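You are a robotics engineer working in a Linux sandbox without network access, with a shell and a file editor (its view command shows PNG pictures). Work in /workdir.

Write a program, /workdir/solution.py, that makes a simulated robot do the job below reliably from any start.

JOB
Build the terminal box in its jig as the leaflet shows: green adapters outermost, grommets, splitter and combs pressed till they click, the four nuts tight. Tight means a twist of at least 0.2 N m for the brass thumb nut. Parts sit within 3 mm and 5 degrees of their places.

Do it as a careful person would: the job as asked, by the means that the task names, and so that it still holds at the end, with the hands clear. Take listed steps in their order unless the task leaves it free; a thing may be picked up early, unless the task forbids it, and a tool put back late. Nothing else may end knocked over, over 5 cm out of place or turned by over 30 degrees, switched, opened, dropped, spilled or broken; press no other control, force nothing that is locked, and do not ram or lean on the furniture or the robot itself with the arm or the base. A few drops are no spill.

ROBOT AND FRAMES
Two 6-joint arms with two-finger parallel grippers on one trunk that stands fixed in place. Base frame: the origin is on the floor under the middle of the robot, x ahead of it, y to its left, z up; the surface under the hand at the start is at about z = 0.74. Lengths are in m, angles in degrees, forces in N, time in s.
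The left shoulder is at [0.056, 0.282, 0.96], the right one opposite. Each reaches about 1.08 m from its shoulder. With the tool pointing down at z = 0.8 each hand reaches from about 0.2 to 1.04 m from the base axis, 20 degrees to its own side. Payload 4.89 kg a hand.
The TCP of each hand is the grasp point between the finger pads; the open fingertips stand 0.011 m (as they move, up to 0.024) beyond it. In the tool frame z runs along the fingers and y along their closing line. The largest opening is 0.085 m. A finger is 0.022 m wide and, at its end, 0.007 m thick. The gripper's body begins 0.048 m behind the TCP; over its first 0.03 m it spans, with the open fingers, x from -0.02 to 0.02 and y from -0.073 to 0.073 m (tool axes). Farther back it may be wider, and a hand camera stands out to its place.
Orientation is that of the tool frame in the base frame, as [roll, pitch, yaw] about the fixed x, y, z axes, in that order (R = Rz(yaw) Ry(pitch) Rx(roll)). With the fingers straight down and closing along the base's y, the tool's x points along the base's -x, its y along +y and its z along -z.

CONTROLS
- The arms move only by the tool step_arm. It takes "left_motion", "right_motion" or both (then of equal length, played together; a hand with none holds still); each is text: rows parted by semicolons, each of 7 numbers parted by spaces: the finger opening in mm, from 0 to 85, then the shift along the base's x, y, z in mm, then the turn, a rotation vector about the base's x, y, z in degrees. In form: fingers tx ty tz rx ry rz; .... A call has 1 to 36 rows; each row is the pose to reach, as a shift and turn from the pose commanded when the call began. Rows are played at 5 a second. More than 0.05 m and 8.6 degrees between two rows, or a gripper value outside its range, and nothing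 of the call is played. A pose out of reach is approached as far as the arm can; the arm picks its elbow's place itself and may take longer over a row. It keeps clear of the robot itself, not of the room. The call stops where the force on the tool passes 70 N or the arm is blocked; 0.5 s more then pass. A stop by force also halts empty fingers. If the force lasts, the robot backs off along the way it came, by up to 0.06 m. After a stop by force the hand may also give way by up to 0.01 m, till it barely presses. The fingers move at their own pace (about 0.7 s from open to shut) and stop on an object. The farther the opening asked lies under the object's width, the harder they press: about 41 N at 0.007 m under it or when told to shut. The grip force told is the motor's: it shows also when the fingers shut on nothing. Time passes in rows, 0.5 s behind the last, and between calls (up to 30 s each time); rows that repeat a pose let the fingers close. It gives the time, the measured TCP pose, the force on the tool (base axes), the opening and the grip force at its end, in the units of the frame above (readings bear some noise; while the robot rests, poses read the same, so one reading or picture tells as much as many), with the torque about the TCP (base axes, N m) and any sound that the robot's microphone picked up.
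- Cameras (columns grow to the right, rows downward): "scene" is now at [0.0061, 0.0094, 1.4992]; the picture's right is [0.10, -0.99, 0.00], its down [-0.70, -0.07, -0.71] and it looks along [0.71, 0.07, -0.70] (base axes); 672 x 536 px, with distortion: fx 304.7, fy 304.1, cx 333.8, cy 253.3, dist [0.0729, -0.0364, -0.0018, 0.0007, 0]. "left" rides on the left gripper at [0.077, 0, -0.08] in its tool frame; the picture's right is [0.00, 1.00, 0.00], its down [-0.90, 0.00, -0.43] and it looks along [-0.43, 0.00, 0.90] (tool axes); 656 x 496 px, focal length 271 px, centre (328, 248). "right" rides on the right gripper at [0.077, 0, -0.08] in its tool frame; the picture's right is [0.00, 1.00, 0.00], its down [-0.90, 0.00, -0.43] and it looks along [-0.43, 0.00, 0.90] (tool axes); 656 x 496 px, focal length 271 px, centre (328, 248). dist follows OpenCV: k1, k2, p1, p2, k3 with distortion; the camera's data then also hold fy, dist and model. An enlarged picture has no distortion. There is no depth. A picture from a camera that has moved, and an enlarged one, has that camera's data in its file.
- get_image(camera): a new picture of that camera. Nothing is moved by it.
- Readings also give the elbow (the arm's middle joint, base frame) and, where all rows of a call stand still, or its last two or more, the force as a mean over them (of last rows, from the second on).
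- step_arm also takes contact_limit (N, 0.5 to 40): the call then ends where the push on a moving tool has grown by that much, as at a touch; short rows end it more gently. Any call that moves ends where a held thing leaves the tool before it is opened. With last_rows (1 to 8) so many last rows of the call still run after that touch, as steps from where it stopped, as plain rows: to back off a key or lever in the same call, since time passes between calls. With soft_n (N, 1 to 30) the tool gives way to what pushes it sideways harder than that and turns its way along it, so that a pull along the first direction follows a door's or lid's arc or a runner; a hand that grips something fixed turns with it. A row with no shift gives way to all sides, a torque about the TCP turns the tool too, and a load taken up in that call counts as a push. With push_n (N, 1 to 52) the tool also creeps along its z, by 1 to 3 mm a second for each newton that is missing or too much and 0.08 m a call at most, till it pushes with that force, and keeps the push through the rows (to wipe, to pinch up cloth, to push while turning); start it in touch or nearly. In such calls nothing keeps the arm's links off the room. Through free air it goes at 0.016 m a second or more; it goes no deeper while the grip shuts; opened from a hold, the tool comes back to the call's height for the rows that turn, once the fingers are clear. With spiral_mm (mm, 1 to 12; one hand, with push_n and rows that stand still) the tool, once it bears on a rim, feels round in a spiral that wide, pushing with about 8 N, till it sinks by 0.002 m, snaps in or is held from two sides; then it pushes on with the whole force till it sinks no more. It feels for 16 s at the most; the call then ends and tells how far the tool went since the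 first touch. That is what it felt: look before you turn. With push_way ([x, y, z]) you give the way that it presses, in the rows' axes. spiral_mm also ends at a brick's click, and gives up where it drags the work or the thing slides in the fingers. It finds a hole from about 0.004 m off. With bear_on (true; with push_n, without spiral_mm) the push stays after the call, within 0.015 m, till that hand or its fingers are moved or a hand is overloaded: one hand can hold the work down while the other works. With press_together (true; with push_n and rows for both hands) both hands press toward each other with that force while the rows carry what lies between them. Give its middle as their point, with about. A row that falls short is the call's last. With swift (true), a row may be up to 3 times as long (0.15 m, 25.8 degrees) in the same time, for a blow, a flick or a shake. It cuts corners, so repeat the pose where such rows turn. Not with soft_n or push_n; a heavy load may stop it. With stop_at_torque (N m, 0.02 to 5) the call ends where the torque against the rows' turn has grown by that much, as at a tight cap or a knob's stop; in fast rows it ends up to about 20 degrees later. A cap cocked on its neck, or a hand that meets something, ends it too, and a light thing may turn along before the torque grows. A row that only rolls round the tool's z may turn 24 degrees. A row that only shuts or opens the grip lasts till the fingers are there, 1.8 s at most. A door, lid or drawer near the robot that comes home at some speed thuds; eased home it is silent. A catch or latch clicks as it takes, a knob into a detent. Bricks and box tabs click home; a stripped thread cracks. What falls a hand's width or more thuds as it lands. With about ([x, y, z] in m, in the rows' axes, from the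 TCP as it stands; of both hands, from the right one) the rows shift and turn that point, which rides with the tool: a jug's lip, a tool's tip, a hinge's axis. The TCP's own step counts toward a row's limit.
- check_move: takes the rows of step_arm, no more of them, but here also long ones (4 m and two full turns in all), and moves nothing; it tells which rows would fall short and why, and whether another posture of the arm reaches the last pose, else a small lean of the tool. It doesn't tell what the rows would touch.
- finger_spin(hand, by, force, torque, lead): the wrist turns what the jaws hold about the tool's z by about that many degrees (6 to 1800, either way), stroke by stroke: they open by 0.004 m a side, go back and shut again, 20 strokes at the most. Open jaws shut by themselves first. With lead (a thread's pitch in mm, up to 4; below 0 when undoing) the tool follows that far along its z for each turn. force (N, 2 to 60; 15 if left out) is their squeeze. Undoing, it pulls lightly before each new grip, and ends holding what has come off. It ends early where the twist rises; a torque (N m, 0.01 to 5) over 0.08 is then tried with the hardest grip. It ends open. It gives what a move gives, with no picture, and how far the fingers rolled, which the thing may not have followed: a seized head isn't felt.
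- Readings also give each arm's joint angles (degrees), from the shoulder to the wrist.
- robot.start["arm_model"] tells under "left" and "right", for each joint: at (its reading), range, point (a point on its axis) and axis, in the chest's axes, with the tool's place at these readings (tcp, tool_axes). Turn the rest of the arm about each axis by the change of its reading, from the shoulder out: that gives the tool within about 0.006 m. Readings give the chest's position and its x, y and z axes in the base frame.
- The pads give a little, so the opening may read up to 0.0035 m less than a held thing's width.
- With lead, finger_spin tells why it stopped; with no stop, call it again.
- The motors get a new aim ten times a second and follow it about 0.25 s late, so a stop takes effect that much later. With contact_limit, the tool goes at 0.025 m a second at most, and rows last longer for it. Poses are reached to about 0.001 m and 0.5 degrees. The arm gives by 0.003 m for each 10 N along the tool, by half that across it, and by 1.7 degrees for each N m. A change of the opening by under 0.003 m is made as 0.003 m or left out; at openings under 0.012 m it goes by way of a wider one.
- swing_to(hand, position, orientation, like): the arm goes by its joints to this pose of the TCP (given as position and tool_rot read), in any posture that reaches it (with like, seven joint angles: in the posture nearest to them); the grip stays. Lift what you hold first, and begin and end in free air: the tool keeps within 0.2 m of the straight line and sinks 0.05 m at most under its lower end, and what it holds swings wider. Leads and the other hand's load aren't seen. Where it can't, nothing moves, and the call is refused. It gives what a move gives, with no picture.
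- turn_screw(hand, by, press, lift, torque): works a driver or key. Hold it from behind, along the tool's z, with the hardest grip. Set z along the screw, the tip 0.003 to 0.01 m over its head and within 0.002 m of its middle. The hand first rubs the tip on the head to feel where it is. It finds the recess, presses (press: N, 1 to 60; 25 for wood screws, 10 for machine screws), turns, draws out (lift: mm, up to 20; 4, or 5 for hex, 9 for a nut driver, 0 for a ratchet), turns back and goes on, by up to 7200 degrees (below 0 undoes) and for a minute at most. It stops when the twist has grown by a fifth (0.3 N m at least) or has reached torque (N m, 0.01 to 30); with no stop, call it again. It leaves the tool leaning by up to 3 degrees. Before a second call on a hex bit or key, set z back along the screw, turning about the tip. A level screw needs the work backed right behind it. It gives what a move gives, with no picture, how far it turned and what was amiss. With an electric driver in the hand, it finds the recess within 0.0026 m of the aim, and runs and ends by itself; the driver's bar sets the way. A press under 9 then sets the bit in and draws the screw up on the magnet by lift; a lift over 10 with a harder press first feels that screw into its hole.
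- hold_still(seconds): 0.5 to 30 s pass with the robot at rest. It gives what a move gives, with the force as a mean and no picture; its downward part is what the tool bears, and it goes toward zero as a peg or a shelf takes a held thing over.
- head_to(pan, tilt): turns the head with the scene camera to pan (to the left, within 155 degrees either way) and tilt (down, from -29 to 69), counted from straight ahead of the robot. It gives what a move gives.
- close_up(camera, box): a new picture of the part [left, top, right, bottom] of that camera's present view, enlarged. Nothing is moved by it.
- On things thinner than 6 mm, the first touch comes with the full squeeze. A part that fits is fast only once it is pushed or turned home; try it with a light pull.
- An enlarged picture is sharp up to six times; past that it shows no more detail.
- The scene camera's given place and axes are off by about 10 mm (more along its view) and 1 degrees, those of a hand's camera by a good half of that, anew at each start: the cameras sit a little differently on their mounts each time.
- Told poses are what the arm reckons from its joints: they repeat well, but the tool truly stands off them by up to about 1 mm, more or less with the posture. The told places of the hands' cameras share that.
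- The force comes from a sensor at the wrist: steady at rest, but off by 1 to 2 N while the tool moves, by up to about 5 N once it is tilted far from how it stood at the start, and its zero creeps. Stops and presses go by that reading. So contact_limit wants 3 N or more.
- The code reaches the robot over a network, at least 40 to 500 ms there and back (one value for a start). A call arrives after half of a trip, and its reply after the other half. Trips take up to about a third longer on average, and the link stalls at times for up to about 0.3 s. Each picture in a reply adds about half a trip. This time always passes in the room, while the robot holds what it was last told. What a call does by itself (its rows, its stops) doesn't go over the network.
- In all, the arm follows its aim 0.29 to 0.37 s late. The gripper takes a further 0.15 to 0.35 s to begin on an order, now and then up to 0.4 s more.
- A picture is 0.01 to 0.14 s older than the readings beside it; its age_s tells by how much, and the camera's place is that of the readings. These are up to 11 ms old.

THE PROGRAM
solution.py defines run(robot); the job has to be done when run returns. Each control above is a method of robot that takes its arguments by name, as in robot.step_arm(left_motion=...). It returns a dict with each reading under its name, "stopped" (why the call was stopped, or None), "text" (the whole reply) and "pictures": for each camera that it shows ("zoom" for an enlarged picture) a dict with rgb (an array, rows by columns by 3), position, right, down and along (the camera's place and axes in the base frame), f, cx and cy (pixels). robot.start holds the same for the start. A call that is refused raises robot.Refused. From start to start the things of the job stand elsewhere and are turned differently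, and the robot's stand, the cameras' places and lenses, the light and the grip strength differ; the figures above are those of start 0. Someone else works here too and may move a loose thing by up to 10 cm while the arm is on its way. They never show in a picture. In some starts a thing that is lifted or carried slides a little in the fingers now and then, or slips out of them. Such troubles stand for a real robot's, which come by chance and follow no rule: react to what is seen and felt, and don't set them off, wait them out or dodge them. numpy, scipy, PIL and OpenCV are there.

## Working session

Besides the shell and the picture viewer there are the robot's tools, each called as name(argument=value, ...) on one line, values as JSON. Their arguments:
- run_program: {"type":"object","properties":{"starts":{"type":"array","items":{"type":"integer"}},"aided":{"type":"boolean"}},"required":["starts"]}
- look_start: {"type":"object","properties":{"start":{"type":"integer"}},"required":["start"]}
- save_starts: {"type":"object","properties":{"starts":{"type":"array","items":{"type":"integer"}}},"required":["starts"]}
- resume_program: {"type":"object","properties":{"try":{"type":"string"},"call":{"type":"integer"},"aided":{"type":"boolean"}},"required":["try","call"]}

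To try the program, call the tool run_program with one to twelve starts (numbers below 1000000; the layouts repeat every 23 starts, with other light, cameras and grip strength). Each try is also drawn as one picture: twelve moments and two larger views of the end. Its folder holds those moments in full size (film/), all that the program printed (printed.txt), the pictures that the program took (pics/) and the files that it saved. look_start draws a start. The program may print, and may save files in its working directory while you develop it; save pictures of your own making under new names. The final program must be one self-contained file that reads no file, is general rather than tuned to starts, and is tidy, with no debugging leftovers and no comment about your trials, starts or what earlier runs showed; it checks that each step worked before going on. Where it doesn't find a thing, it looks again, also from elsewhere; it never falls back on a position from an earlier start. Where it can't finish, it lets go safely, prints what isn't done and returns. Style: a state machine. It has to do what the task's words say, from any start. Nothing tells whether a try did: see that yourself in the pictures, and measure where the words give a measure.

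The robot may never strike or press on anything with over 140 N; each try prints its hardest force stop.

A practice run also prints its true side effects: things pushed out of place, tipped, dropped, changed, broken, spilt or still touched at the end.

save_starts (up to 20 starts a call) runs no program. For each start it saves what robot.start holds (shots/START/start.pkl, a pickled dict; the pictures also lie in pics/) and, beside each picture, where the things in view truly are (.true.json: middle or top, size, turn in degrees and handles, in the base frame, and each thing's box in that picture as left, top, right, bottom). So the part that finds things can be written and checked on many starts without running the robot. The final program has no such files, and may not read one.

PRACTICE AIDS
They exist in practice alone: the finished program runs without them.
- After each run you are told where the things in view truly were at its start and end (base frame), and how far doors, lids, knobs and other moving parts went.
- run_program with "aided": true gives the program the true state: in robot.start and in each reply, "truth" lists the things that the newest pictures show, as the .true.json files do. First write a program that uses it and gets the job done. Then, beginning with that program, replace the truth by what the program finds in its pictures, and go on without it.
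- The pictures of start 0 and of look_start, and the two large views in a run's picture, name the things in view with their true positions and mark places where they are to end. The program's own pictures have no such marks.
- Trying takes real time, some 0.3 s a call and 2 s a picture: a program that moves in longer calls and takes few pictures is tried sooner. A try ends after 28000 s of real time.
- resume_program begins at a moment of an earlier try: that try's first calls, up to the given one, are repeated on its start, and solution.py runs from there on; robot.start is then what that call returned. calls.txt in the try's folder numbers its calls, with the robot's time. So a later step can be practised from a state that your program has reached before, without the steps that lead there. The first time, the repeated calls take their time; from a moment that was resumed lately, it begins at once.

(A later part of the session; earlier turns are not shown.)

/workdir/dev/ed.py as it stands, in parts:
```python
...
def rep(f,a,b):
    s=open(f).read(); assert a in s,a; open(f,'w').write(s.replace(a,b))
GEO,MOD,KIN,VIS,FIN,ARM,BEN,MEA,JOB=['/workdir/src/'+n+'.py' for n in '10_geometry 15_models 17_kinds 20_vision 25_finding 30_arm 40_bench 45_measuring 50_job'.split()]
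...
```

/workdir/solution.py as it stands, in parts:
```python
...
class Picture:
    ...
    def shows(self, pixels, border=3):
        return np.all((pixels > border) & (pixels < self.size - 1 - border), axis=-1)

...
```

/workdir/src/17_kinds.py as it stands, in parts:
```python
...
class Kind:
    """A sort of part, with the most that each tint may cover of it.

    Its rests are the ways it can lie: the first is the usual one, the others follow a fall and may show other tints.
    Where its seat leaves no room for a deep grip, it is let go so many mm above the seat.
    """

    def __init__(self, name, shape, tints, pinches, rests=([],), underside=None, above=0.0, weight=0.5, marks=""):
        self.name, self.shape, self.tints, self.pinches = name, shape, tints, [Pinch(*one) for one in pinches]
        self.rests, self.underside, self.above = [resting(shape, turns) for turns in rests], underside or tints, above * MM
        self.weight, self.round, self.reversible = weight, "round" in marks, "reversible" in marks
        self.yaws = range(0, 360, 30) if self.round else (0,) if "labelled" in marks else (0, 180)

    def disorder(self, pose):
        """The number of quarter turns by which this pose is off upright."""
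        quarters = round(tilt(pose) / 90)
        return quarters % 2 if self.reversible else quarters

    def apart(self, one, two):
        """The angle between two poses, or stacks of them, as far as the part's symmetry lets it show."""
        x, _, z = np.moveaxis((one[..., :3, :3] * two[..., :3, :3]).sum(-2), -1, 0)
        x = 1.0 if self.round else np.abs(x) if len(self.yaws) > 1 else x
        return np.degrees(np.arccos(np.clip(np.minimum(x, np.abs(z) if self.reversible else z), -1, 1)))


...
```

```bash
cd /workdir && cat src/40_bench.py src/47_fallen.py; cat dev/hooks.py
```

```text
# ---------------------------------------------------------------------------------------------------------------------
# What is known of the table, and the choice of grips and places
# ---------------------------------------------------------------------------------------------------------------------

# An arm takes a thing with the tool at grip, in the thing's frame, and brings it to goal: its seat, if final.
Plan = namedtuple("Plan", "arm thing grip width opening goal final")
LEAFLET = Shape([block(-235, 235, 0, 120, 0, 330)], spacing=40)
RELEASE = 3.5
# Ways to fit the hand round a thing: by how much the jaws open wider than it, and the gap that must be left (mm).
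ROOMY, CLOSE, TIGHT = ((12, 3.0), (7, 2.5)), ((12, 3.0), (7, 1.2)), ((7, 1.2), (3.5, 0.0))


def gripping(tip, angle, lean, width):
    """The tool's pose with its fingertips at tip, closing along the heading angle and leaning about that line."""
    return shift(*tip) @ turn("z", angle - 90) @ turn("y", lean) @ DOWN @ shift(0, 0, -fingertip(width) * MM)


def corner_drop(lean):
    """How far the corner of a leaning pad hangs under the middle of its tip."""
    return (6.5 * math.sin(math.radians(abs(lean))) + 4.5 * (1 - math.cos(math.radians(lean)))) * MM


def handles(thing):
    """The ways to take a thing across two faces: a point between them, the closing line, the width, and the thing's axes."""
    kind, size = thing.kind, (thing.kind.shape.high - thing.kind.shape.low) / MM
    ways = [(pinch.x, pinch.y, pinch.heading // 90, pinch.width) for pinch in kind.pinches] + [(0, 0, 2, size[2])] * int(size.max() < 70)
    level_x = math.degrees(math.atan2(-thing.pose[2, 0], thing.pose[2, 1]))
    for (x, y, axis, width), yaw in itertools.product(ways, level_x + np.arange(0, 180, 30) if kind.round else [0]):
        frame = thing.pose @ turn("z", yaw)
        yield carry(frame, [x * MM, y * MM, kind.shape.middle[2]]), frame[:3, axis], width, frame[:3, :3].T


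def bites(thing, point, closing, width, backward, tipping):
    """Tool poses that close on a handle with the wrist toward backward, from the deepest grip to the shallowest.

    The pads stay off the table both as the thing lies and when it is tipped.
    """
    shape, axes = thing.kind.shape, np.eye(4)
    axes[:3, :3] = np.c_[np.cross(backward, closing), closing, -backward]
    across, along, deep = ((carry(thing.pose, shape.points) - point) @ axes[:3, :3] / MM).T
    touched = np.abs(np.abs(along) - width / 2) < 0.5
    tips, grips = np.vstack(pads(width + 7)) * MM, []
    for aside, depth in itertools.product((0, 3, -3, 6, -6), np.arange(12.0, -22.0, -0.5)):
        bite = depth - deep[touched & (np.abs(across - aside) < 9)].min(initial=math.inf)
        tool = shift(*point) @ axes @ shift(aside * MM, 0, (depth - fingertip(width)) * MM)
        corners = carry(tool, tips)
        if (3.5 < bite < 30 and corners[:, 2].min() > TABLE + 0.0013
                and carry(tipping, corners)[:, 2].min() > lowest(shape, tipping @ thing.pose) + 0.0013):
            grips.append((depth - 0.2 * abs(aside), aside, tool))
    chosen = []
    for depth, aside, tool in sorted(grips, key=lambda grip: -grip[0]):
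        if all(abs(depth - other[0]) + abs(aside - other[1]) / 3 > 1.9 for other in chosen):
            chosen.append((depth, aside, tool))
    return [tool for _, _, tool in chosen]


def tipping_grips(thing):
    """Turns that put the thing on a better face, each with tool poses and a width; the most upright and least leaning first."""
    kind, options = thing.kind, []
    for point, closing, width, axes in handles(thing):
        steepest = unit(UP - closing * closing[2])
        for top in [sign * axis for axis in axes for sign in BOTH if abs(axis @ closing) < 0.5 and abs(closing[2]) < 0.72]:
            tipping = np.eye(4)
            tipping[:3, :3] = np.array([closing, np.cross(top, closing), top])
            tipping = turn("z", math.degrees(math.atan2(closing[1], closing[0]))) @ tipping
            disorder = kind.disorder(tipping @ thing.pose)
            height = np.ptp(carry(tipping @ thing.pose, kind.shape.corners)[:, 2])
            for lean in (0, 15, -15, 30, -30, 45, -45) if thing.askew or disorder < kind.disorder(thing.pose) else ():
                backward = nudge([0, 0, 0, *closing * lean])[:3, :3] @ steepest
                leans = np.degrees(np.arccos(np.clip([backward[2], backward @ top], -1, 1)))
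                if leans.max() < 50 and top[2] > -0.2:
                    cost = 40 * disorder + leans.sum() / 4 + leans.max() / 2 + (disorder > 0) * height / MM / 2
                    options.append((cost, point, closing, width, backward, tipping))
    for _, point, closing, width, backward, tipping in sorted(options, key=lambda option: option[0]):
        yield tipping, bites(thing, point, closing, width, backward, tipping), width


def edge_grips(thing):
    """Tool poses and a width that take a steeply propped plate across its thickness, to be set down as it stands."""
    shape, closing = thing.kind.shape, thing.pose[:3, 2]
    x, y, z = shape.high - [0.008, 0.008, shape.middle[2]]
    edges = [(0, y), (0, -y), (x / 2, y), (x / 2, -y), (-x / 2, y), (-x / 2, -y), (x, 0), (-x, 0)]
    for lean, edge in itertools.product((0, 15, -15), edges) if shape.high[2] < 0.013 and abs(closing[2]) < 0.8 else ():
        backward = nudge([0, 0, 0, *closing * lean])[:3, :3] @ unit(UP - closing * closing[2])
        yield np.eye(4), bites(thing, carry(thing.pose, [*edge, z]), closing, 2 * z / MM, backward, np.eye(4)), 2 * z / MM


class Bench:
    """The housing's pose, what is built into it, the leaflet, the outline of the table's top, and the loose things.

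    blocked are poses of the tool with which a grip has failed.
    """

    def __init__(self):
        self.housing, self.top = None, np.zeros((0, 2))
        self.built, self.leaflet, self.loose, self.blocked = [], [], [], []

    def count(self, kind):
        return sum(thing.kind is kind and thing.score > 0.6 for thing in self.loose)

    def add(self, thing):
        """Lists a thing that has been measured, in place of those that can't be where they were thought to be."""
        solid = [(thing.kind.shape, thing.pose)]
        self.loose = [other for other in self.loose if clearance(other.kind.shape, other.pose, solid) > -0.003] + [thing]

    def fixtures(self):
        built = [(shape, self.housing @ seat) for shape, seat in self.built]
        return [(HOUSING, self.housing), (JIG, self.housing)] + built + self.leaflet

    def obstacles(self, but=None):
        return self.fixtures() + [(thing.kind.shape, thing.pose) for thing in self.loose if thing is not but]

    def middles(self, shape):
        return [carry(pose, shape.middle) for other, pose in self.obstacles() if other is shape]

    def screens(self, arm, picture, things=()):
        """What may hide things in a picture, as shapes with their poses in the camera's frame."""
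        back = inverse(picture.tool @ arm.mount)
        hand = [(finger_shape(round(picture.opening)), inverse(arm.mount))]
        if arm.load:
            hand.append((arm.load.kind.shape, inverse(arm.mount) @ arm.load.pose))
        return hand + [(shape, back @ pose) for shape, pose in self.fixtures() + [(one.kind.shape, one.pose) for one in things]]

    def overview(self, arm, picture, things=()):
        return Overview(picture, picture.tool @ arm.mount, arm.table_colour, self.screens(arm, picture, things))

    def find_leaflet(self, views):
        """Takes the longest straight run of foot points in these views for the leaflet's lower edge."""
        x, y = np.vstack([self.overview(arm, picture).foot_points(self.housing) for arm, picture in views]).T
        lines = itertools.product(np.arange(0.18, 0.34, 0.003), np.arange(-0.2, 0.2, 0.01))
        on_line = max((np.abs(y - offset - slope * x) < 0.004 for offset, slope in lines), key=np.sum)
        if len(np.unique(x[on_line])) > 15:
            slope, offset = np.polyfit(x[on_line], y[on_line], 1)
            middle = (x[on_line].min() + x[on_line].max()) / 2
            foot = shift(middle, offset + slope * middle - 0.004) @ turn("z", math.degrees(math.atan(slope)))
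            self.leaflet = [(LEAFLET, self.housing @ foot)]

    def notice(self, arm, picture, kinds, any_rest=False, masked=()):
        """Brings the list of loose things up to date with a picture, in which the masked things are left out."""
        overview = self.overview(arm, picture, masked)
        rim = on_plane(picture, overview.camera, overview.rim, TABLE)[:, :2]
        self.top = cv2.convexHull(np.vstack([self.top, rim]).astype(np.float32))[:, 0]
        self.loose = [thing for thing in self.loose if not overview.is_gone(thing)]
        for thing, whole in overview.things(kinds, self.loose, any_rest):
            known = [other for other in self.loose if np.linalg.norm(other.middle - thing.middle) < 0.015
                     or clearance(thing.kind.shape, thing.pose, [(other.kind.shape, other.pose)]) < 0]
            if thing.score > 0.5 and np.linalg.norm(thing.middle[:2]) < 1.25 and (whole or not known):
                thing.score *= 1.0 if whole else 0.7
                self.loose = [other for other in self.loose if other not in known] + [thing]

    def room(self, arm, tool, opening, obstacles):
        """The free gap round the hand at this pose, in mm; negative where the arm can't be there."""
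        if not arm.reaches(tool):
            return -math.inf
        hand = hand_shape(round(opening))
        wrist = np.array(arm.posture(tool).joints)
        if lowest(hand, tool) < TABLE + 0.001 or wrist[:, 2].min() < TABLE + 0.11:
            return -math.inf
        if tilt(tool @ DOWN) > 20 and any(other.gaps(carry(inverse(pose), wrist)).min() < 0.075 for other, pose in obstacles):
            return -math.inf
        return clearance(hand, tool, obstacles, 0.008) / MM

    def approach(self, arm, thing, tool, width, fits):
        """The opening with which the hand can come down round the thing, or None, and the gap that is left then."""
        obstacles = self.obstacles(thing)
        if any(np.abs(difference(tool, other)).max() < 12 for other in self.blocked):
            return None, 0.0
        way = [backed(tool, height) for height in ((0, 0.006, 0.012, 0.02, 0.03) if tilt(tool @ DOWN) > 6 else (0,))]
        for margin, least in fits:
            opening = min(width + margin, 85)
            room = self.room(arm, tool, opening, obstacles)
            if room > least and all(self.room(arm, pose, opening, obstacles) > least for pose in way[1:]):
                return opening, room - 12 + margin
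        return None, 0.0

    def seating(self, arms, thing, step, fits=CLOSE):
        """The best plan that takes the thing straight to its seat, or None. The tool leans only to reach a far seat."""
        kind, best = thing.kind, (-math.inf, None)
        goals = [self.housing @ raised(step.seat, kind.above) @ turn("z", angle) for angle in kind.yaws]
        far = not any(arm.reaches(tool_pose(goals[0][:3, 3] + 0.03 * UP)) for arm in arms)
        choices = itertools.product(arms, enumerate(kind.pinches), kind.yaws if kind.round else (0, 180), (0, 1.5, 3, 5) if far else (0,))
        for arm, (rank, pinch), yaw, lean in choices if thing.upright else ():
            grip = gripping(np.array(pinch[:3]) * MM + UP * corner_drop(lean), pinch.heading + yaw, lean, pinch.width)
            opening, room = self.approach(arm, thing, thing.pose @ grip, pinch.width, fits)
            for goal in goals if opening else ():
                rolls = [abs(arm.posture(pose @ grip).roll) for pose in (thing.pose, goal)]
                merit = min(room, 6) - sum(rolls) / 100 - rank - 3 * lean - 3 * (arm is not arms[0])
                if merit + 3 > best[0]:
                    seat_room = self.room(arm, goal @ grip, pinch.width + RELEASE, self.fixtures())
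                    if seat_room > -0.2 and merit + min(seat_room, 3) > best[0]:
                        best = (merit + min(seat_room, 3), Plan(arm, thing, grip, pinch.width, opening, goal, True))
        return best[1]

    def lifting(self, arm, thing, tool, width, fits, spare=0.0, twist=np.eye(4), tipping=np.eye(4)):
        """The plan to lift the thing so, or None. The jaws may twist it; its goal is to lie, tipped, at the origin."""
        opening, shape, held = self.approach(arm, thing, tool, width + spare, fits)[0], thing.kind.shape, twist @ thing.pose
        if not opening:
            return None
        lying = tipping @ held
        lying = shift(*-carry(lying, shape.middle)[:2], TABLE - lowest(shape, lying)) @ lying
        return Plan(arm, Thing(thing.kind, held), inverse(held) @ tool, width, opening, lying, False)

    def shifts(self, arms, thing, fits):
        """Plans that lift the thing as it lies, the plainest first."""
        if thing.upright:
            pinches = [(carry(thing.pose, np.array(pinch[:3]) * MM), heading(thing.pose) + pinch.heading, pinch.width)
                       for pinch in sorted(thing.kind.pinches, key=lambda pinch: pinch.z)]
        else:
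            pinches = [(np.r_[point[:2], TABLE + 0.002], math.degrees(math.atan2(axis[1], axis[0])), width)
                       for point, axis, width, _ in handles(thing) if abs(axis[2]) < 0.1]
        turns = range(0, 360, 30) if thing.kind.round and thing.upright else (0, 180)
        for skew, lean in itertools.product((0, 10, 20), (0, 10, 20, 30, 40, 50)):
            for (tip, angle, width), yaw, a, b, arm in itertools.product(pinches, turns, {skew, -skew}, {lean, -lean}, arms):
                spare = width * (1 / math.cos(math.radians(a)) - 1) + 22 * math.tan(math.radians(skew))
                tool = gripping(tip + UP * corner_drop(b), angle + yaw + a, b, width)
                yield self.lifting(arm, thing, tool, width, fits, spare, about(tip, turn("z", a)))

    def tippings(self, arms, thing, fits, grips=tipping_grips):
        """Plans that lift a thing that isn't upright, to set it down on a better face."""
        for tipping, tools, width in grips(thing):
            for arm, yaw in itertools.product(arms, (0, 180)):
                plans = (self.lifting(arm, thing, tool @ turn("z", yaw), width, fits, tipping=tipping) for tool in tools)
                yield next((plan for plan in plans if plan and clearance(
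                    hand_shape(round(plan.opening)), plan.grip, [(thing.kind.shape, np.eye(4))]) > 0.5 * MM), None)

    def inside(self, points):
        """How far each point lies from the table's edge."""
        return np.array([cv2.pointPolygonTest(self.top, (float(x), float(y)), True) for x, y, *_ in points])

    def spots(self, arm, thing):
        """Free places on the table within the arm's easy reach, from the nearest to the farthest."""
        steps = np.arange(-0.5, 0.51, 0.025)
        grid = level(thing.middle[:2] + np.array(list(itertools.product(steps, steps))), TABLE + 0.003)
        girth = np.sort(thing.kind.shape.high - thing.kind.shape.low)[1] / 2
< truncated lines 237-348 >
..."""

    SHRINK, BINS = 3, 8

    def __init__(self, bench, arm, picture, kind):
        self.shape, self.back = kind.shape, np.float32(inverse(picture.tool @ arm.mount))
        self.focal, self.centre = picture.focal / self.SHRINK, (picture.centre + 0.5) / self.SHRINK
        small = cv2.resize(picture.smooth, None, fx=1 / self.SHRINK, fy=1 / self.SHRINK, interpolation=cv2.INTER_AREA)
        dx, dy = cv2.Sobel(small, -1, 1, 0), cv2.Sobel(small, -1, 0, 1)
        edges = cv2.Canny(np.int16(dx), np.int16(dy), 12, 24, L2gradient=True) > 0
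        bins = (np.arctan2(2 * (dx * dy).sum(2), (dx * dx - dy * dy).sum(2)) / (2 * math.pi) + 0.5) * self.BINS - 0.5
        self.distances = np.array([cv2.distanceTransform(np.uint8(~edges | (np.abs(wrap(bins - k, self.BINS)) > 0.9)), cv2.DIST_L2, 5)
                                   for k in range(self.BINS)])
        fitting = np.float32([max(kind.tints.get(name, 0), kind.underside.get(name, 0)) for name in TINTS])
        self.tinted = cv2.resize(fitting[tint_map(picture, arm.table_colour)], edges.shape[::-1], interpolation=cv2.INTER_AREA)
        rows, columns = np.indices((picture.size[1] // 8, picture.size[0] // 8)) * 8 + 3.5
        ends = carry(self.back, on_plane(picture, picture.tool @ arm.mount, np.c_[columns.ravel(), rows.ravel()], TABLE))
        ways = [shape.meets(inverse(pose)[:3, 3], carry(inverse(pose), ends)) for shape, pose in bench.screens(arm, picture, bench.loose)]
        self.depth = cv2.resize(cv2.dilate(np.float32(np.min(ways, 0) * ends[:, 2]).reshape(rows.shape), None), edges.shape[::-1])

    def scorer(self, blur):
        """A function that rates many poses at once, given as turns and middles, forgiving errors of so many pixels."""
        near = np.exp(-(self.distances / blur) ** 2 / 2)
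        tinted = cv2.GaussianBlur(cv2.dilate(self.tinted, np.ones((2 * round(blur / 2) + 3,) * 2)), (0, 0), blur / 2)
        worth = np.array([one - 0.7 * cv2.blur(one, (round(6 * blur) + 9,) * 2) - 0.2 - (1 - tinted) for one in near])
        directions, points, tangents, lengths = aspects(self.shape)

        def score(turns, middles):
            turns, middles = (self.back[:3, :3] @ turns).transpose(0, 2, 1), carry(self.back, middles)[:, None]
            aspect = np.argmin((middles * turns).sum(2) @ directions.T, axis=1)
            x, y, z = (points[aspect] @ turns + middles).transpose(2, 0, 1)
            tx, ty, tz = (tangents[aspect] @ turns).transpose(2, 0, 1)
            bins = np.floor(np.arctan2(ty * z - y * tz, tx * z - x * tz) * (self.BINS / math.pi)).astype(int) % self.BINS
            columns = np.clip(x / z * self.focal + self.centre[0], 0, worth.shape[2] - 1).astype(int)
            rows = np.clip(y / z * self.focal + self.centre[1], 0, worth.shape[1] - 1).astype(int)
            return np.where(z > self.depth[rows, columns] + 0.004, -0.25, worth[bins, rows, columns]).mean(1) * lengths[aspect]
        return score


def flat_poses(kind):
    return np.array([turn("z", yaw) @ rest for rest in kind.rests for yaw in range(0, 360, 3)])


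def fallen_poses(bench, arm, kind, pictures, eye, point):
    """The likeliest poses of an unknown part that shows near a point from an eye: many are tried, and the best are bettered."""
    def rate(turns, middles, blur):
        scorers = [view.scorer(blur) for view in views]
        batches = zip(*(np.array_split(np.float32(many), len(turns) // 2000 + 1) for many in (turns, middles)))
        known = sum(np.linalg.norm(middles - middle, axis=1) < 0.006 for middle in bench.middles(kind.shape))
        return np.concatenate([sum(score(*batch) for score in scorers) for batch in batches]) - 1e6 * known

    def swings(count, angle):
        return Rotation.from_rotvec(chance.normal(0, angle, (count, 3))).as_matrix()

    shape, chance, count = kind.shape, np.random.default_rng(), 100000
    views = [Evidence(bench, arm, picture, kind) for picture in pictures]
    pixel = np.linalg.norm(carry(views[0].back, point)) / views[0].focal
    turns = np.vstack([swings(count, 0.2) @ chance.choice(flat_poses(kind), count)[:, :3, :3], swings(count, 2.0)])
    heights = TABLE + np.abs(turns[:, 2]) @ (shape.high - shape.middle) + chance.uniform(-0.004, 0.055, len(turns))
    middles = eye + (point - eye) * ((heights - eye[2]) / (point - eye)[2])[:, None]
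    middles[:, :2] += chance.normal(0, 0.002 + 0.15 * shape.radius, (len(turns), 2))
    scores = rate(turns, middles, 6.0)
    for keep, blur in ((2000, 5.0), (1200, 4.0), (700, 3.0), (400, 2.5), (250, 2.0), (150, 1.5), (100, 1.2), (100, 1.0)):
        best, tries = np.argsort(-scores)[:keep], 30000 // keep
        stride = blur * pixel * 0.6
        turns = swings(keep * tries, stride / shape.radius * 1.3) @ np.repeat(turns[best], tries, 0)
        middles = np.repeat(middles[best], tries, 0) + chance.normal(0, stride, (keep * tries, 3)) * [1, 1, 1.5]
        scores = rate(turns, middles, blur)
        best = scores.reshape(keep, tries).argmax(1) + tries * np.arange(keep)
        turns, middles, scores = turns[best], middles[best], scores[best]
    for _ in range(6):
        best, pose = np.argmax(scores), np.eye(4)
        pose[:3, :3] = turns[best]
        yield shift(*middles[best]) @ pose @ shift(*-shape.middle)
        scores[(kind.apart(turns, pose) < 8) & (np.linalg.norm(middles - middles[best], axis=1) < 4 * pixel)] = -math.inf


def fit_fallen(bench, arm, kind, guesses, pictures):
    """The thing that the pictures show near one of the guesses or turned over; its score is the share of its edges found."""
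    def best_of(poses):
        fits = [(fit(sights(pose), [3, 3, 3, 5, 5, 5], (max(2.0, 30 * shape.radius), 1.5, 1, 0.5)), pose) for pose in poses]
        fits = [(found, moved(shape, pose, found.x)) for found, pose in fits]
        found, pose = max(fits, key=lambda one: one[0].evidence - 15 * max(0.0, sunk(one[1]) / MM - 1.5))
        return pose, found.support

    def sunk(pose):
        return max(TABLE - lowest(shape, pose), -clearance(shape, pose, [(one, bench.housing @ seat) for one, seat in bench.built]))

    shape, sights = kind.shape, sights_of(bench, arm, Thing(kind, guesses[0]), pictures)
    pose, _ = best_of(guesses)
    pose, support = best_of([pose] + [pose @ about(shape.middle, turn(axis, 180)) for axis in "xyz"])
    middle, flat = carry(pose, shape.middle), min(flat_poses(kind), key=lambda one: kind.apart(one, pose))
    if kind.apart(flat, pose) < 6 and middle[2] < TABLE + carry(flat, shape.middle)[2] + 0.0015:
        return Thing(kind, shift(*middle[:2], TABLE) @ flat, support)
    return Thing(kind, pose, support, propped=True)


# ---- development hooks (not part of the final program) ----
import pickle as _pickle
import time as _time
import traceback as _tb


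class _Spy:
    def __init__(self, robot):
        self._r, self.start, self.Refused, self.log, self.n = robot, robot.start, robot.Refused, [], 0
        self.last = robot.start

    def __getattr__(self, name):
        def call(**k):
            r = _injected(self._r, name, k) or getattr(self._r, name)(**k)
            self.n += 1
            if "left_position" in r:
                self.last = r
            e = dict(n=self.n, call=name, args=k, reply={a: b for a, b in r.items() if a != "pictures"},
                     where=[f.name for f in _tb.extract_stack()[:-1]][-6:],
                     state={a: b for a, b in self.last.items() if a.startswith(("left_", "right_"))})
            for c, p in (r.get("pictures") or {}).items():
                e["pic"] = {a: b for a, b in p.items() if a != "rgb"}
            self.log.append(e)
            if "left_position" in r and (r.get("stopped") or name == "finger_spin" or "push_n" in k or "sound" in r["text"] or "heard" in r["text"]):
                h = k.get("hand") or ("left" if "left_motion" in k else "right")
                extra = [l for l in r["text"].split("\n") if not l.startswith(("left", "right", "chest", "head ", "clock"))]
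                note("   ", name, [a for a in k if "motion" not in a], "z %.1f" % (r[h + "_position"][2] * 1000 - 740), "F", r[h + "_force"], "op %.1f" % (r[h + "_opening"] * 1000), " ".join(extra).split("; the commanded")[0].replace("the force on the tool changed by as much as was asked", "touch")[:400])
            return r
        return call


DRAGS, DROPS, GIVE_UP, _armed, _rng = 0.0, 0.0, False, [], None


def _injected(robot, name, k):
    """Opens the fingers during a carry."""
    key = next((a for a in k if a.endswith("_motion")), None)
    if name != "step_arm" or not _armed or "travel" not in [f.name for f in _tb.extract_stack()]:
        return None
    rows = k[key].split("; ")
    if len(rows) < 4:
        return None
    _armed.clear()
    at = int(_rng.integers(max(len(rows) - 10, 1), len(rows)))
    asked = float(rows[0].split()[0])
    rows = (rows + rows[-1:] * 3)[:at + 3]
    rows[at:] = [" ".join([str(min(asked + 25, 85))] + r.split()[1:]) for r in rows[at:]]
    robot.step_arm(**{key: "; ".join(rows)})
    r = dict(robot.step_arm(**{key: "; ".join(["%f 0 0 0 0 0 0" % asked] * 3)}))
    r["stopped"] = "the held thing left the tool"
    note("DROPPED")
    return r


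_run = run
_spy = None
_notes = []
_trace = open("trace.txt", "w")


def note(*a):
    print("[%d]" % (_spy.n if _spy else 0), *[np.round(v, 2) if isinstance(v, (float, np.ndarray)) else v for v in a], file=_trace, flush=True)


_fit = fit
_loose = []


def fit(sights, spread, reaches=(4, 2, 1, 0.5), start=None):
    r = _fit(sights, spread, reaches, start)
    who = _tb.extract_stack()[-2].name
    stack = [f.name for f in _tb.extract_stack()]
    if "fit_fallen" in stack or "calibrate" in stack and who != "fit_mount":
        return r
    if who == "fit_loose" and "aim" in stack:
        _loose.append((r.evidence, r.support, len(sights)))
    elif who not in ("spot_housing", "<genexpr>", "fit_held"):
        note("    ", who, r.x.round(1), "ev %d" % r.evidence, "sup", r.supports if len(sights) > 1 else "%.2f" % r.support, int(r.seen))
    _notes.append(dict(n=_spy.n, who=who, x=r.x, support=r.support, pts=[(s.picture.n, s.project(r.x).astype(np.float32)) for s in sights]))
    return r


def _told(f, tell):
    def g(*a):
        t = _time.process_time()
        r = f(*a)
        note("    ", f.__name__ + "=", *tell(r, *a), "cpu %.0f" % (_time.process_time() - t))
        return r
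    return g


def _tell_fallen(r, bench, arm, kind, guesses, pictures):
    sights = sights_of(bench, arm, r, pictures)(r.pose)
    for s in sights:
        s.choose(np.zeros(6))
    _notes.append(dict(n=_spy.n, who="fit_fallen", x=0, support=r.score, pose=r.pose, pts=[(s.picture.n, s.project(np.zeros(6)).astype(np.float32)) for s in sights]))
    return "%.2f" % r.score, "propped" if r.propped else "flat", carry(inverse(bench.housing), r.middle).round(3) * 1000, "tilt %d" % tilt(r.pose), "gap %.1f" % (1000 * clearance(kind.shape, r.pose, bench.obstacles()))


fit_fallen = _told(fit_fallen, _tell_fallen)
fit_held = _told(fit_held, lambda r, bench, arm, picture: (difference(r[0] @ inverse(arm.load.pose), np.eye(4)).round(1), "%.2f" % r[1]))
newcomers = _told(newcomers, lambda r, arm, before, after, near: ("ref", before.n, [tuple(int(v) for v in (one - near)[:2] * 1000) for one in r]))
_init = Picture.__init__


def _pinit(self, *a):
    _init(self, *a)
    self.n = _spy.n


Picture.__init__ = _pinit


def _wrap(name):
    f = getattr(Job, name)

    def g(self):
        t = _time.process_time()
        if name not in ("next",):
            note(name.upper(), self.step.kind.name if self.steps else "", self.arm.side, "t=%.0f" % _spy.last.get("clock", 0))
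        try:
            _notes.append(dict(n=_spy.n, who="state", name=name, housing=self.bench.housing, mounts=[a.mount for a in self.arms], colours=[a.table_colour for a in self.arms], top=self.bench.top,
                               loose=[(t.kind.name, t.pose, t.score) for t in self.bench.loose], built=[(next(k for k in KINDS if KINDS[k].shape is a), b) for a, b in self.bench.built], leaflet=[l[1] for l in self.bench.leaflet], astray=self.astray,
                               kind=self.steps and self.step.kind.name, left=len(self.steps), held=self.arm.load and self.arm.load.pose))
            if name == "leave" and GIVE_UP and len(self.steps) > 1:
                self.steps, self.effort, self.astray = self.steps[1:], 0, None
                if not self.arm.load:
                    return State.NEXT
            if name == "insert" and self.effort < 8 and _rng.random() < DROPS:
                _armed.append(1)
            r = f(self)
            if name == "next" and r is State.AIM and self.thing.propped and _rng.random() < DRAGS:
                note("    forced")
                return State.DRAG
            return r
        except Mishap as m:
            note("MISHAP", m)
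            raise
        finally:
            p = self.plan
            if _loose:
                note("    sup", *["%d(%d)%s" % (e, 100 * v, "*" * (c - 1)) for e, v, c in sorted({(round(e), round(v, 1)): (e, v, c) for e, v, c in _loose if c == _loose[-1][2]}.values(), reverse=True)[:4]])
                _loose.clear()
            if name in ("next", "aim") and p:
                T = p.thing.pose @ p.grip
                note("    plan", p.arm.side, "final" if p.final else "stage", p.thing.middle[:2] * 1000, "->", p.goal[:2, 3] * 1000, "tilt %d roll %d->%d w %.1f op %.1f" % (tilt(T @ DOWN), p.arm.posture(T).roll, p.arm.posture(p.goal @ p.grip).roll, p.width, p.opening), "cpu %.1f" % (_time.process_time() - t))
            if name == "calibrate":
                note("    things", " ".join("%s%d" % (t.kind.name[:3], t.score * 100) for t in self.bench.loose), self.bench.housing[:3, 3] * 1000, heading(self.bench.housing), [difference(l[1], self.bench.housing) for l in self.bench.leaflet])
    setattr(Job, name, g)


_lower = Arm.lower


def _noted_lower(self, goal, limit):
    r = _lower(self, goal, limit)
    if _tb.extract_stack()[-2].name in ("insert", "press"):
        note("    short %.2f" % (r * 1000), self.reading("force"))
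    return r


Arm.lower = _noted_lower


def SETUP():
    pass


if 'ALLKINDS':
    _all = list(STEPS)
    Job.kinds = property(lambda self: list(dict.fromkeys(s.kind for s in self.steps[:1] + _all if s.kind.name not in {t.kind.name for t in STEPS} - {t.kind.name for t in self.steps})))

for _s in State:
    if hasattr(Job, _s.name.lower()):
        _wrap(_s.name.lower())


def run(robot):
    global _spy, _rng
    _rng = np.random.default_rng(int(sum(robot.start["left_position"]) * 1e4))
    SETUP()
    np.set_printoptions(suppress=True, linewidth=200, precision=2)
    _spy = _Spy(robot)
    try:
        _run(_spy)
    finally:
        _pickle.dump(dict(log=_spy.log, notes=_notes, truth=robot.start.get("truth")), open("log.pkl", "wb"))
print = lambda *a, _p=print, **k: _p(*a, **k) if k or str(a[0]).startswith("Not") else None
```

```bash
cd /workdir && sed -n 232,310p src/40_bench.py; sed -n 1,45p src/47_fallen.py
```

```text
    def spots(self, arm, thing):
        """Free places on the table within the arm's easy reach, from the nearest to the farthest."""
        steps = np.arange(-0.5, 0.51, 0.025)
        grid = level(thing.middle[:2] + np.array(list(itertools.product(steps, steps))), TABLE + 0.003)
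        girth = np.sort(thing.kind.shape.high - thing.kind.shape.low)[1] / 2
        grid = grid[np.linalg.norm((grid - arm.shoulder)[:, :2], axis=1) < 0.86 + min(girth, 0.04)]
        grid = grid[self.inside(grid) > girth + 0.03]
        for shape, pose in self.obstacles(thing):
            grid = grid[shape.gaps(carry(inverse(pose), grid)).min(1) > girth + 0.02]
        return grid[np.argsort(np.linalg.norm(grid - thing.middle, axis=1))][:120, :2]

    def stagings(self, picks, thing, spots):
        """Plans that set the thing down on these spots, and not on what props it now."""
        shape = thing.kind.shape
        others = self.obstacles(thing) + [(shape, thing.pose)] * thing.propped
        for spot, yaw in itertools.product(spots, (0, 30, -30, 60, -60, 90, -90, 180)):
            for pick in picks:
                goal = shift(*spot) @ turn("z", yaw) @ pick.goal
                if (pick.arm.reaches(goal @ pick.grip) and clearance(shape, goal, others) > 0.02
                        and self.inside(carry(goal, shape.corners[::4])).min() > 0.025
                        and self.room(pick.arm, goal @ pick.grip, pick.opening, others) > 4):
                    yield pick._replace(goal=goal)
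                    break

    def staging(self, arms, thing, picks, is_better):
        """The first plan that begins with one of these picks and leaves the thing better placed, or None."""
        picks = filter(None, picks)
        takers = sorted(arms, key=lambda arm: np.linalg.norm(arm.shoulder - self.housing[:3, 3]))
        for some in (list(itertools.islice(picks, 8)) for _ in range(3)):
            for taker in takers if some else ():
                for plan in itertools.islice(self.stagings(some, thing, self.spots(taker, thing)), 200):
                    if is_better(self.standing(thing.kind, plan.goal)):
                        return plan
        return None

    def dragging(self, arms, thing):
        """An arm, the tool's pose with shut fingers on top of the thing, and a way to slide it toward more room."""
        def freedom(way):
            gaps = [clearance(shape, shift(*way * share) @ thing.pose, others) for share in (0.2, 0.5, 1.0)]
            return sum(gaps) + min(self.inside([thing.middle + way])[0], 0.05) + np.random.normal(0, 0.003)

        def ease(arm, tool):
            return min(self.room(arm, pose, 0, others) for pose in (tool, shift(*way / 2) @ tool)) - tilt(tool @ DOWN) / 10

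        shape, others, above = thing.kind.shape, self.obstacles(thing), thing.middle + 0.1 * UP
        way = max(level(ring(0.035, 12), 0), key=freedom)
        tip = above - 0.1 * UP * shape.meets(carry(inverse(thing.pose), above), shape.middle[None])
        tools = [tool_pose(tip, yaw, lean) @ shift(0, 0, -fingertip(0) * MM)
                 for yaw in range(0, 360, 30) for lean in np.vstack([[0, 0], ring(15, 8), ring(30, 8)])]
        return *max(itertools.product(arms, tools), key=lambda one: ease(*one)), way

    @staticmethod
    def standing(kind, pose):
        """A thing at this pose; one that is the same either way up is taken to be the right way up."""
        flipped = kind.reversible and pose[2, 2] < -0.5
        return Thing(kind, pose @ about(kind.shape.middle, turn("x", 180)) if flipped else pose)

    def plan(self, arms, thing, step):
        """The next move with this thing: to its seat, else tipped upright, else to a better place; tight grips come last."""
        def is_ready(placed):
            return bool(self.seating(arms, placed, step) if placed.upright else any(self.tippings(arms, placed, ROOMY)))

        def plans():
            yield self.seating(arms, thing, step)
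            for fits in (ROOMY, CLOSE, TIGHT):
                if not thing.upright:
                    yield self.staging(arms, thing, self.tippings(arms, thing, fits), is_ready)
                if thing.propped:
                    yield self.staging(arms, thing, self.tippings(arms, thing, fits, edge_grips), lambda placed: True)
                else:
                    yield self.staging(arms, thing, self.shifts(arms, thing, fits), is_ready)
            yield self.staging(arms, thing, self.tippings(arms, Thing(thing.kind, thing.pose, propped=True), TIGHT), is_ready)

        everything, self.loose = self.loose, [other for other in self.loose if other is not thing]
        plan = next(filter(None, plans()), None)
        self.loose = everything
        return plan


# ---------------------------------------------------------------------------------------------------------------------
# Finding a part that has fallen and may lie anyhow
# ---------------------------------------------------------------------------------------------------------------------

def newcomers(arm, before, after, near):
    """The places of what shows on the table now and didn't from the same viewpoint before; the likeliest first."""
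    camera, (rows, columns) = after.tool @ arm.mount, np.indices(after.size[::-1])
    points = on_plane(after, camera, np.c_[columns.ravel(), rows.ravel()], TABLE + 0.025).reshape(*rows.shape, 3)
    spots = before.pixels(carry(inverse(before.tool @ arm.mount), points)).astype(np.float32)
    old = cv2.remap(before.smooth, spots, None, cv2.INTER_LINEAR, borderMode=cv2.BORDER_REPLICATE)
    old *= np.median(after.smooth / old, axis=(0, 1))
    change = np.linalg.norm(after.smooth - np.clip(after.smooth, cv2.erode(old, None), cv2.dilate(old, None)), axis=2)
    overview = Overview(after, camera, arm.table_colour, [(finger_shape(round(after.opening)), inverse(arm.mount))])
    mask = grown(grown((change > 14) & (overview.tints > 0) & ~overview.hidden, -1), 1)
    count, labels = cv2.connectedComponents(grown(mask, 4 * overview.per_mm).astype(np.uint8))
    pieces = [piece for piece in (mask & (labels == label) for label in range(1, count)) if piece.sum() > 50 * overview.per_mm ** 2]
    away = [np.linalg.norm((points[piece] - near)[:, :2], axis=1).min() for piece in pieces]
    order = np.argsort([(0.04 + distance) ** 2 / math.sqrt(piece.sum()) for piece, distance in zip(pieces, away)])
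    return [np.average(points[pieces[k]], 0, change[pieces[k]]) for k in order if away[k] < 0.25]


@functools.lru_cache(maxsize=None)
def aspects(shape, count=400, points=48):
    """Directions all round a shape, and for each: edge points that show from there, their tangents, and the edges' length."""
    z, angle = 1 - (2 * np.arange(count) + 1) / count, np.arange(count) * math.pi * (3 - math.sqrt(5))
    directions = np.c_[np.sqrt(1 - z * z) * np.cos(angle), np.sqrt(1 - z * z) * np.sin(angle), z]
    picks, lengths = [], []
    for direction in directions:
        chosen, outer = shape.facing(shape.middle + 0.25 * direction)
        across = np.linalg.norm(np.cross(shape.tangents[chosen], direction), axis=1)
        run = np.cumsum(shape.share[chosen] * across * np.where(outer, 1.0, 0.4))
        picks.append(chosen[np.searchsorted(run, (np.arange(points) + 0.5) / points * run[-1])])
        lengths.append(run[-1])
    return [np.float32(one) for one in (directions, shape.points[picks] - shape.middle, shape.tangents[picks], lengths)]


class Evidence:
    """A shrunk picture: how near each pixel is to an edge of each direction, its tint, and the depth of what is known."""

    SHRINK, BINS = 3, 8

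    def __init__(self, bench, arm, picture, kind):
        self.shape, self.back = kind.shape, np.float32(inverse(picture.tool @ arm.mount))
```

```bash
cd /workdir && cat > src/00_head.py <<'EOF'
"""Builds the terminal box in its jig, step by step as the leaflet shows.

The hand cameras find the housing and the parts by their tint and outline, and measure them by fitting solid models to
the edges in the pictures. Each part is measured on the table and again in the fingers, lowered into its seat by feel,
pressed or screwed home, and looked at before the next is taken. A part that lies the wrong way up or too far out is
first set down elsewhere; one that is lost is looked for. The state machine is the class Job, at the end of the file.
"""
import enum
import functools
import itertools
import math
from collections import namedtuple

import cv2
import numpy as np
from scipy.optimize import least_squares
from scipy.spatial import ConvexHull
from scipy.spatial.transform import Rotation


EOF
python3 - <<'EOF'
exec(open('dev/ed.py').read())
rep(KIN, '''    """A sort of part, with the most that each tint may cover of it.
''', '''    """A sort of part, with the most that each tint may cover of it, and the most that it weighs, in N.
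''')
EOF
grep -n "weighs" src/17_kinds.py; cat dev/ed.py
./build.sh dev "DROPS, DRAGS = 0.55, 0.1
def SETUP():
    r = _rng.random()
    STEPS[:] = STEPS[1:8] if r < 0.3 else STEPS[8:14] if r < 0.7 else STEPS[13:18]"; tail -5 solution.py; python3 -m pyflakes solution.py 2>&1 | head
```

```text
15:    """A sort of part, with the most that each tint may cover of it, and the most that it weighs, in N.
def sub(f,a,b,new):
    s=open(f).read(); i=s.index(a); j=s.index(b,i) if b else len(s); open(f,'w').write(s[:i]+new+s[j:])
def rep(f,a,b):
    s=open(f).read(); assert a in s,a; open(f,'w').write(s.replace(a,b))
GEO,MOD,KIN,VIS,FIN,ARM,BEN,MEA,JOB=['/workdir/src/'+n+'.py' for n in '10_geometry 15_models 17_kinds 20_vision 25_finding 30_arm 40_bench 45_measuring 50_job'.split()]
HOOK='/workdir/dev/hooks.py'
FAL='/workdir/src/47_fallen.py'
print = lambda *a, _p=print, **k: _p(*a, **k) if k or str(a[0]).startswith("Not") else None
DROPS, DRAGS = 0.55, 0.1
def SETUP():
    r = _rng.random()
    STEPS[:] = STEPS[1:8] if r < 0.3 else STEPS[8:14] if r < 0.7 else STEPS[13:18]
python3.13: No module named pyflakes
```

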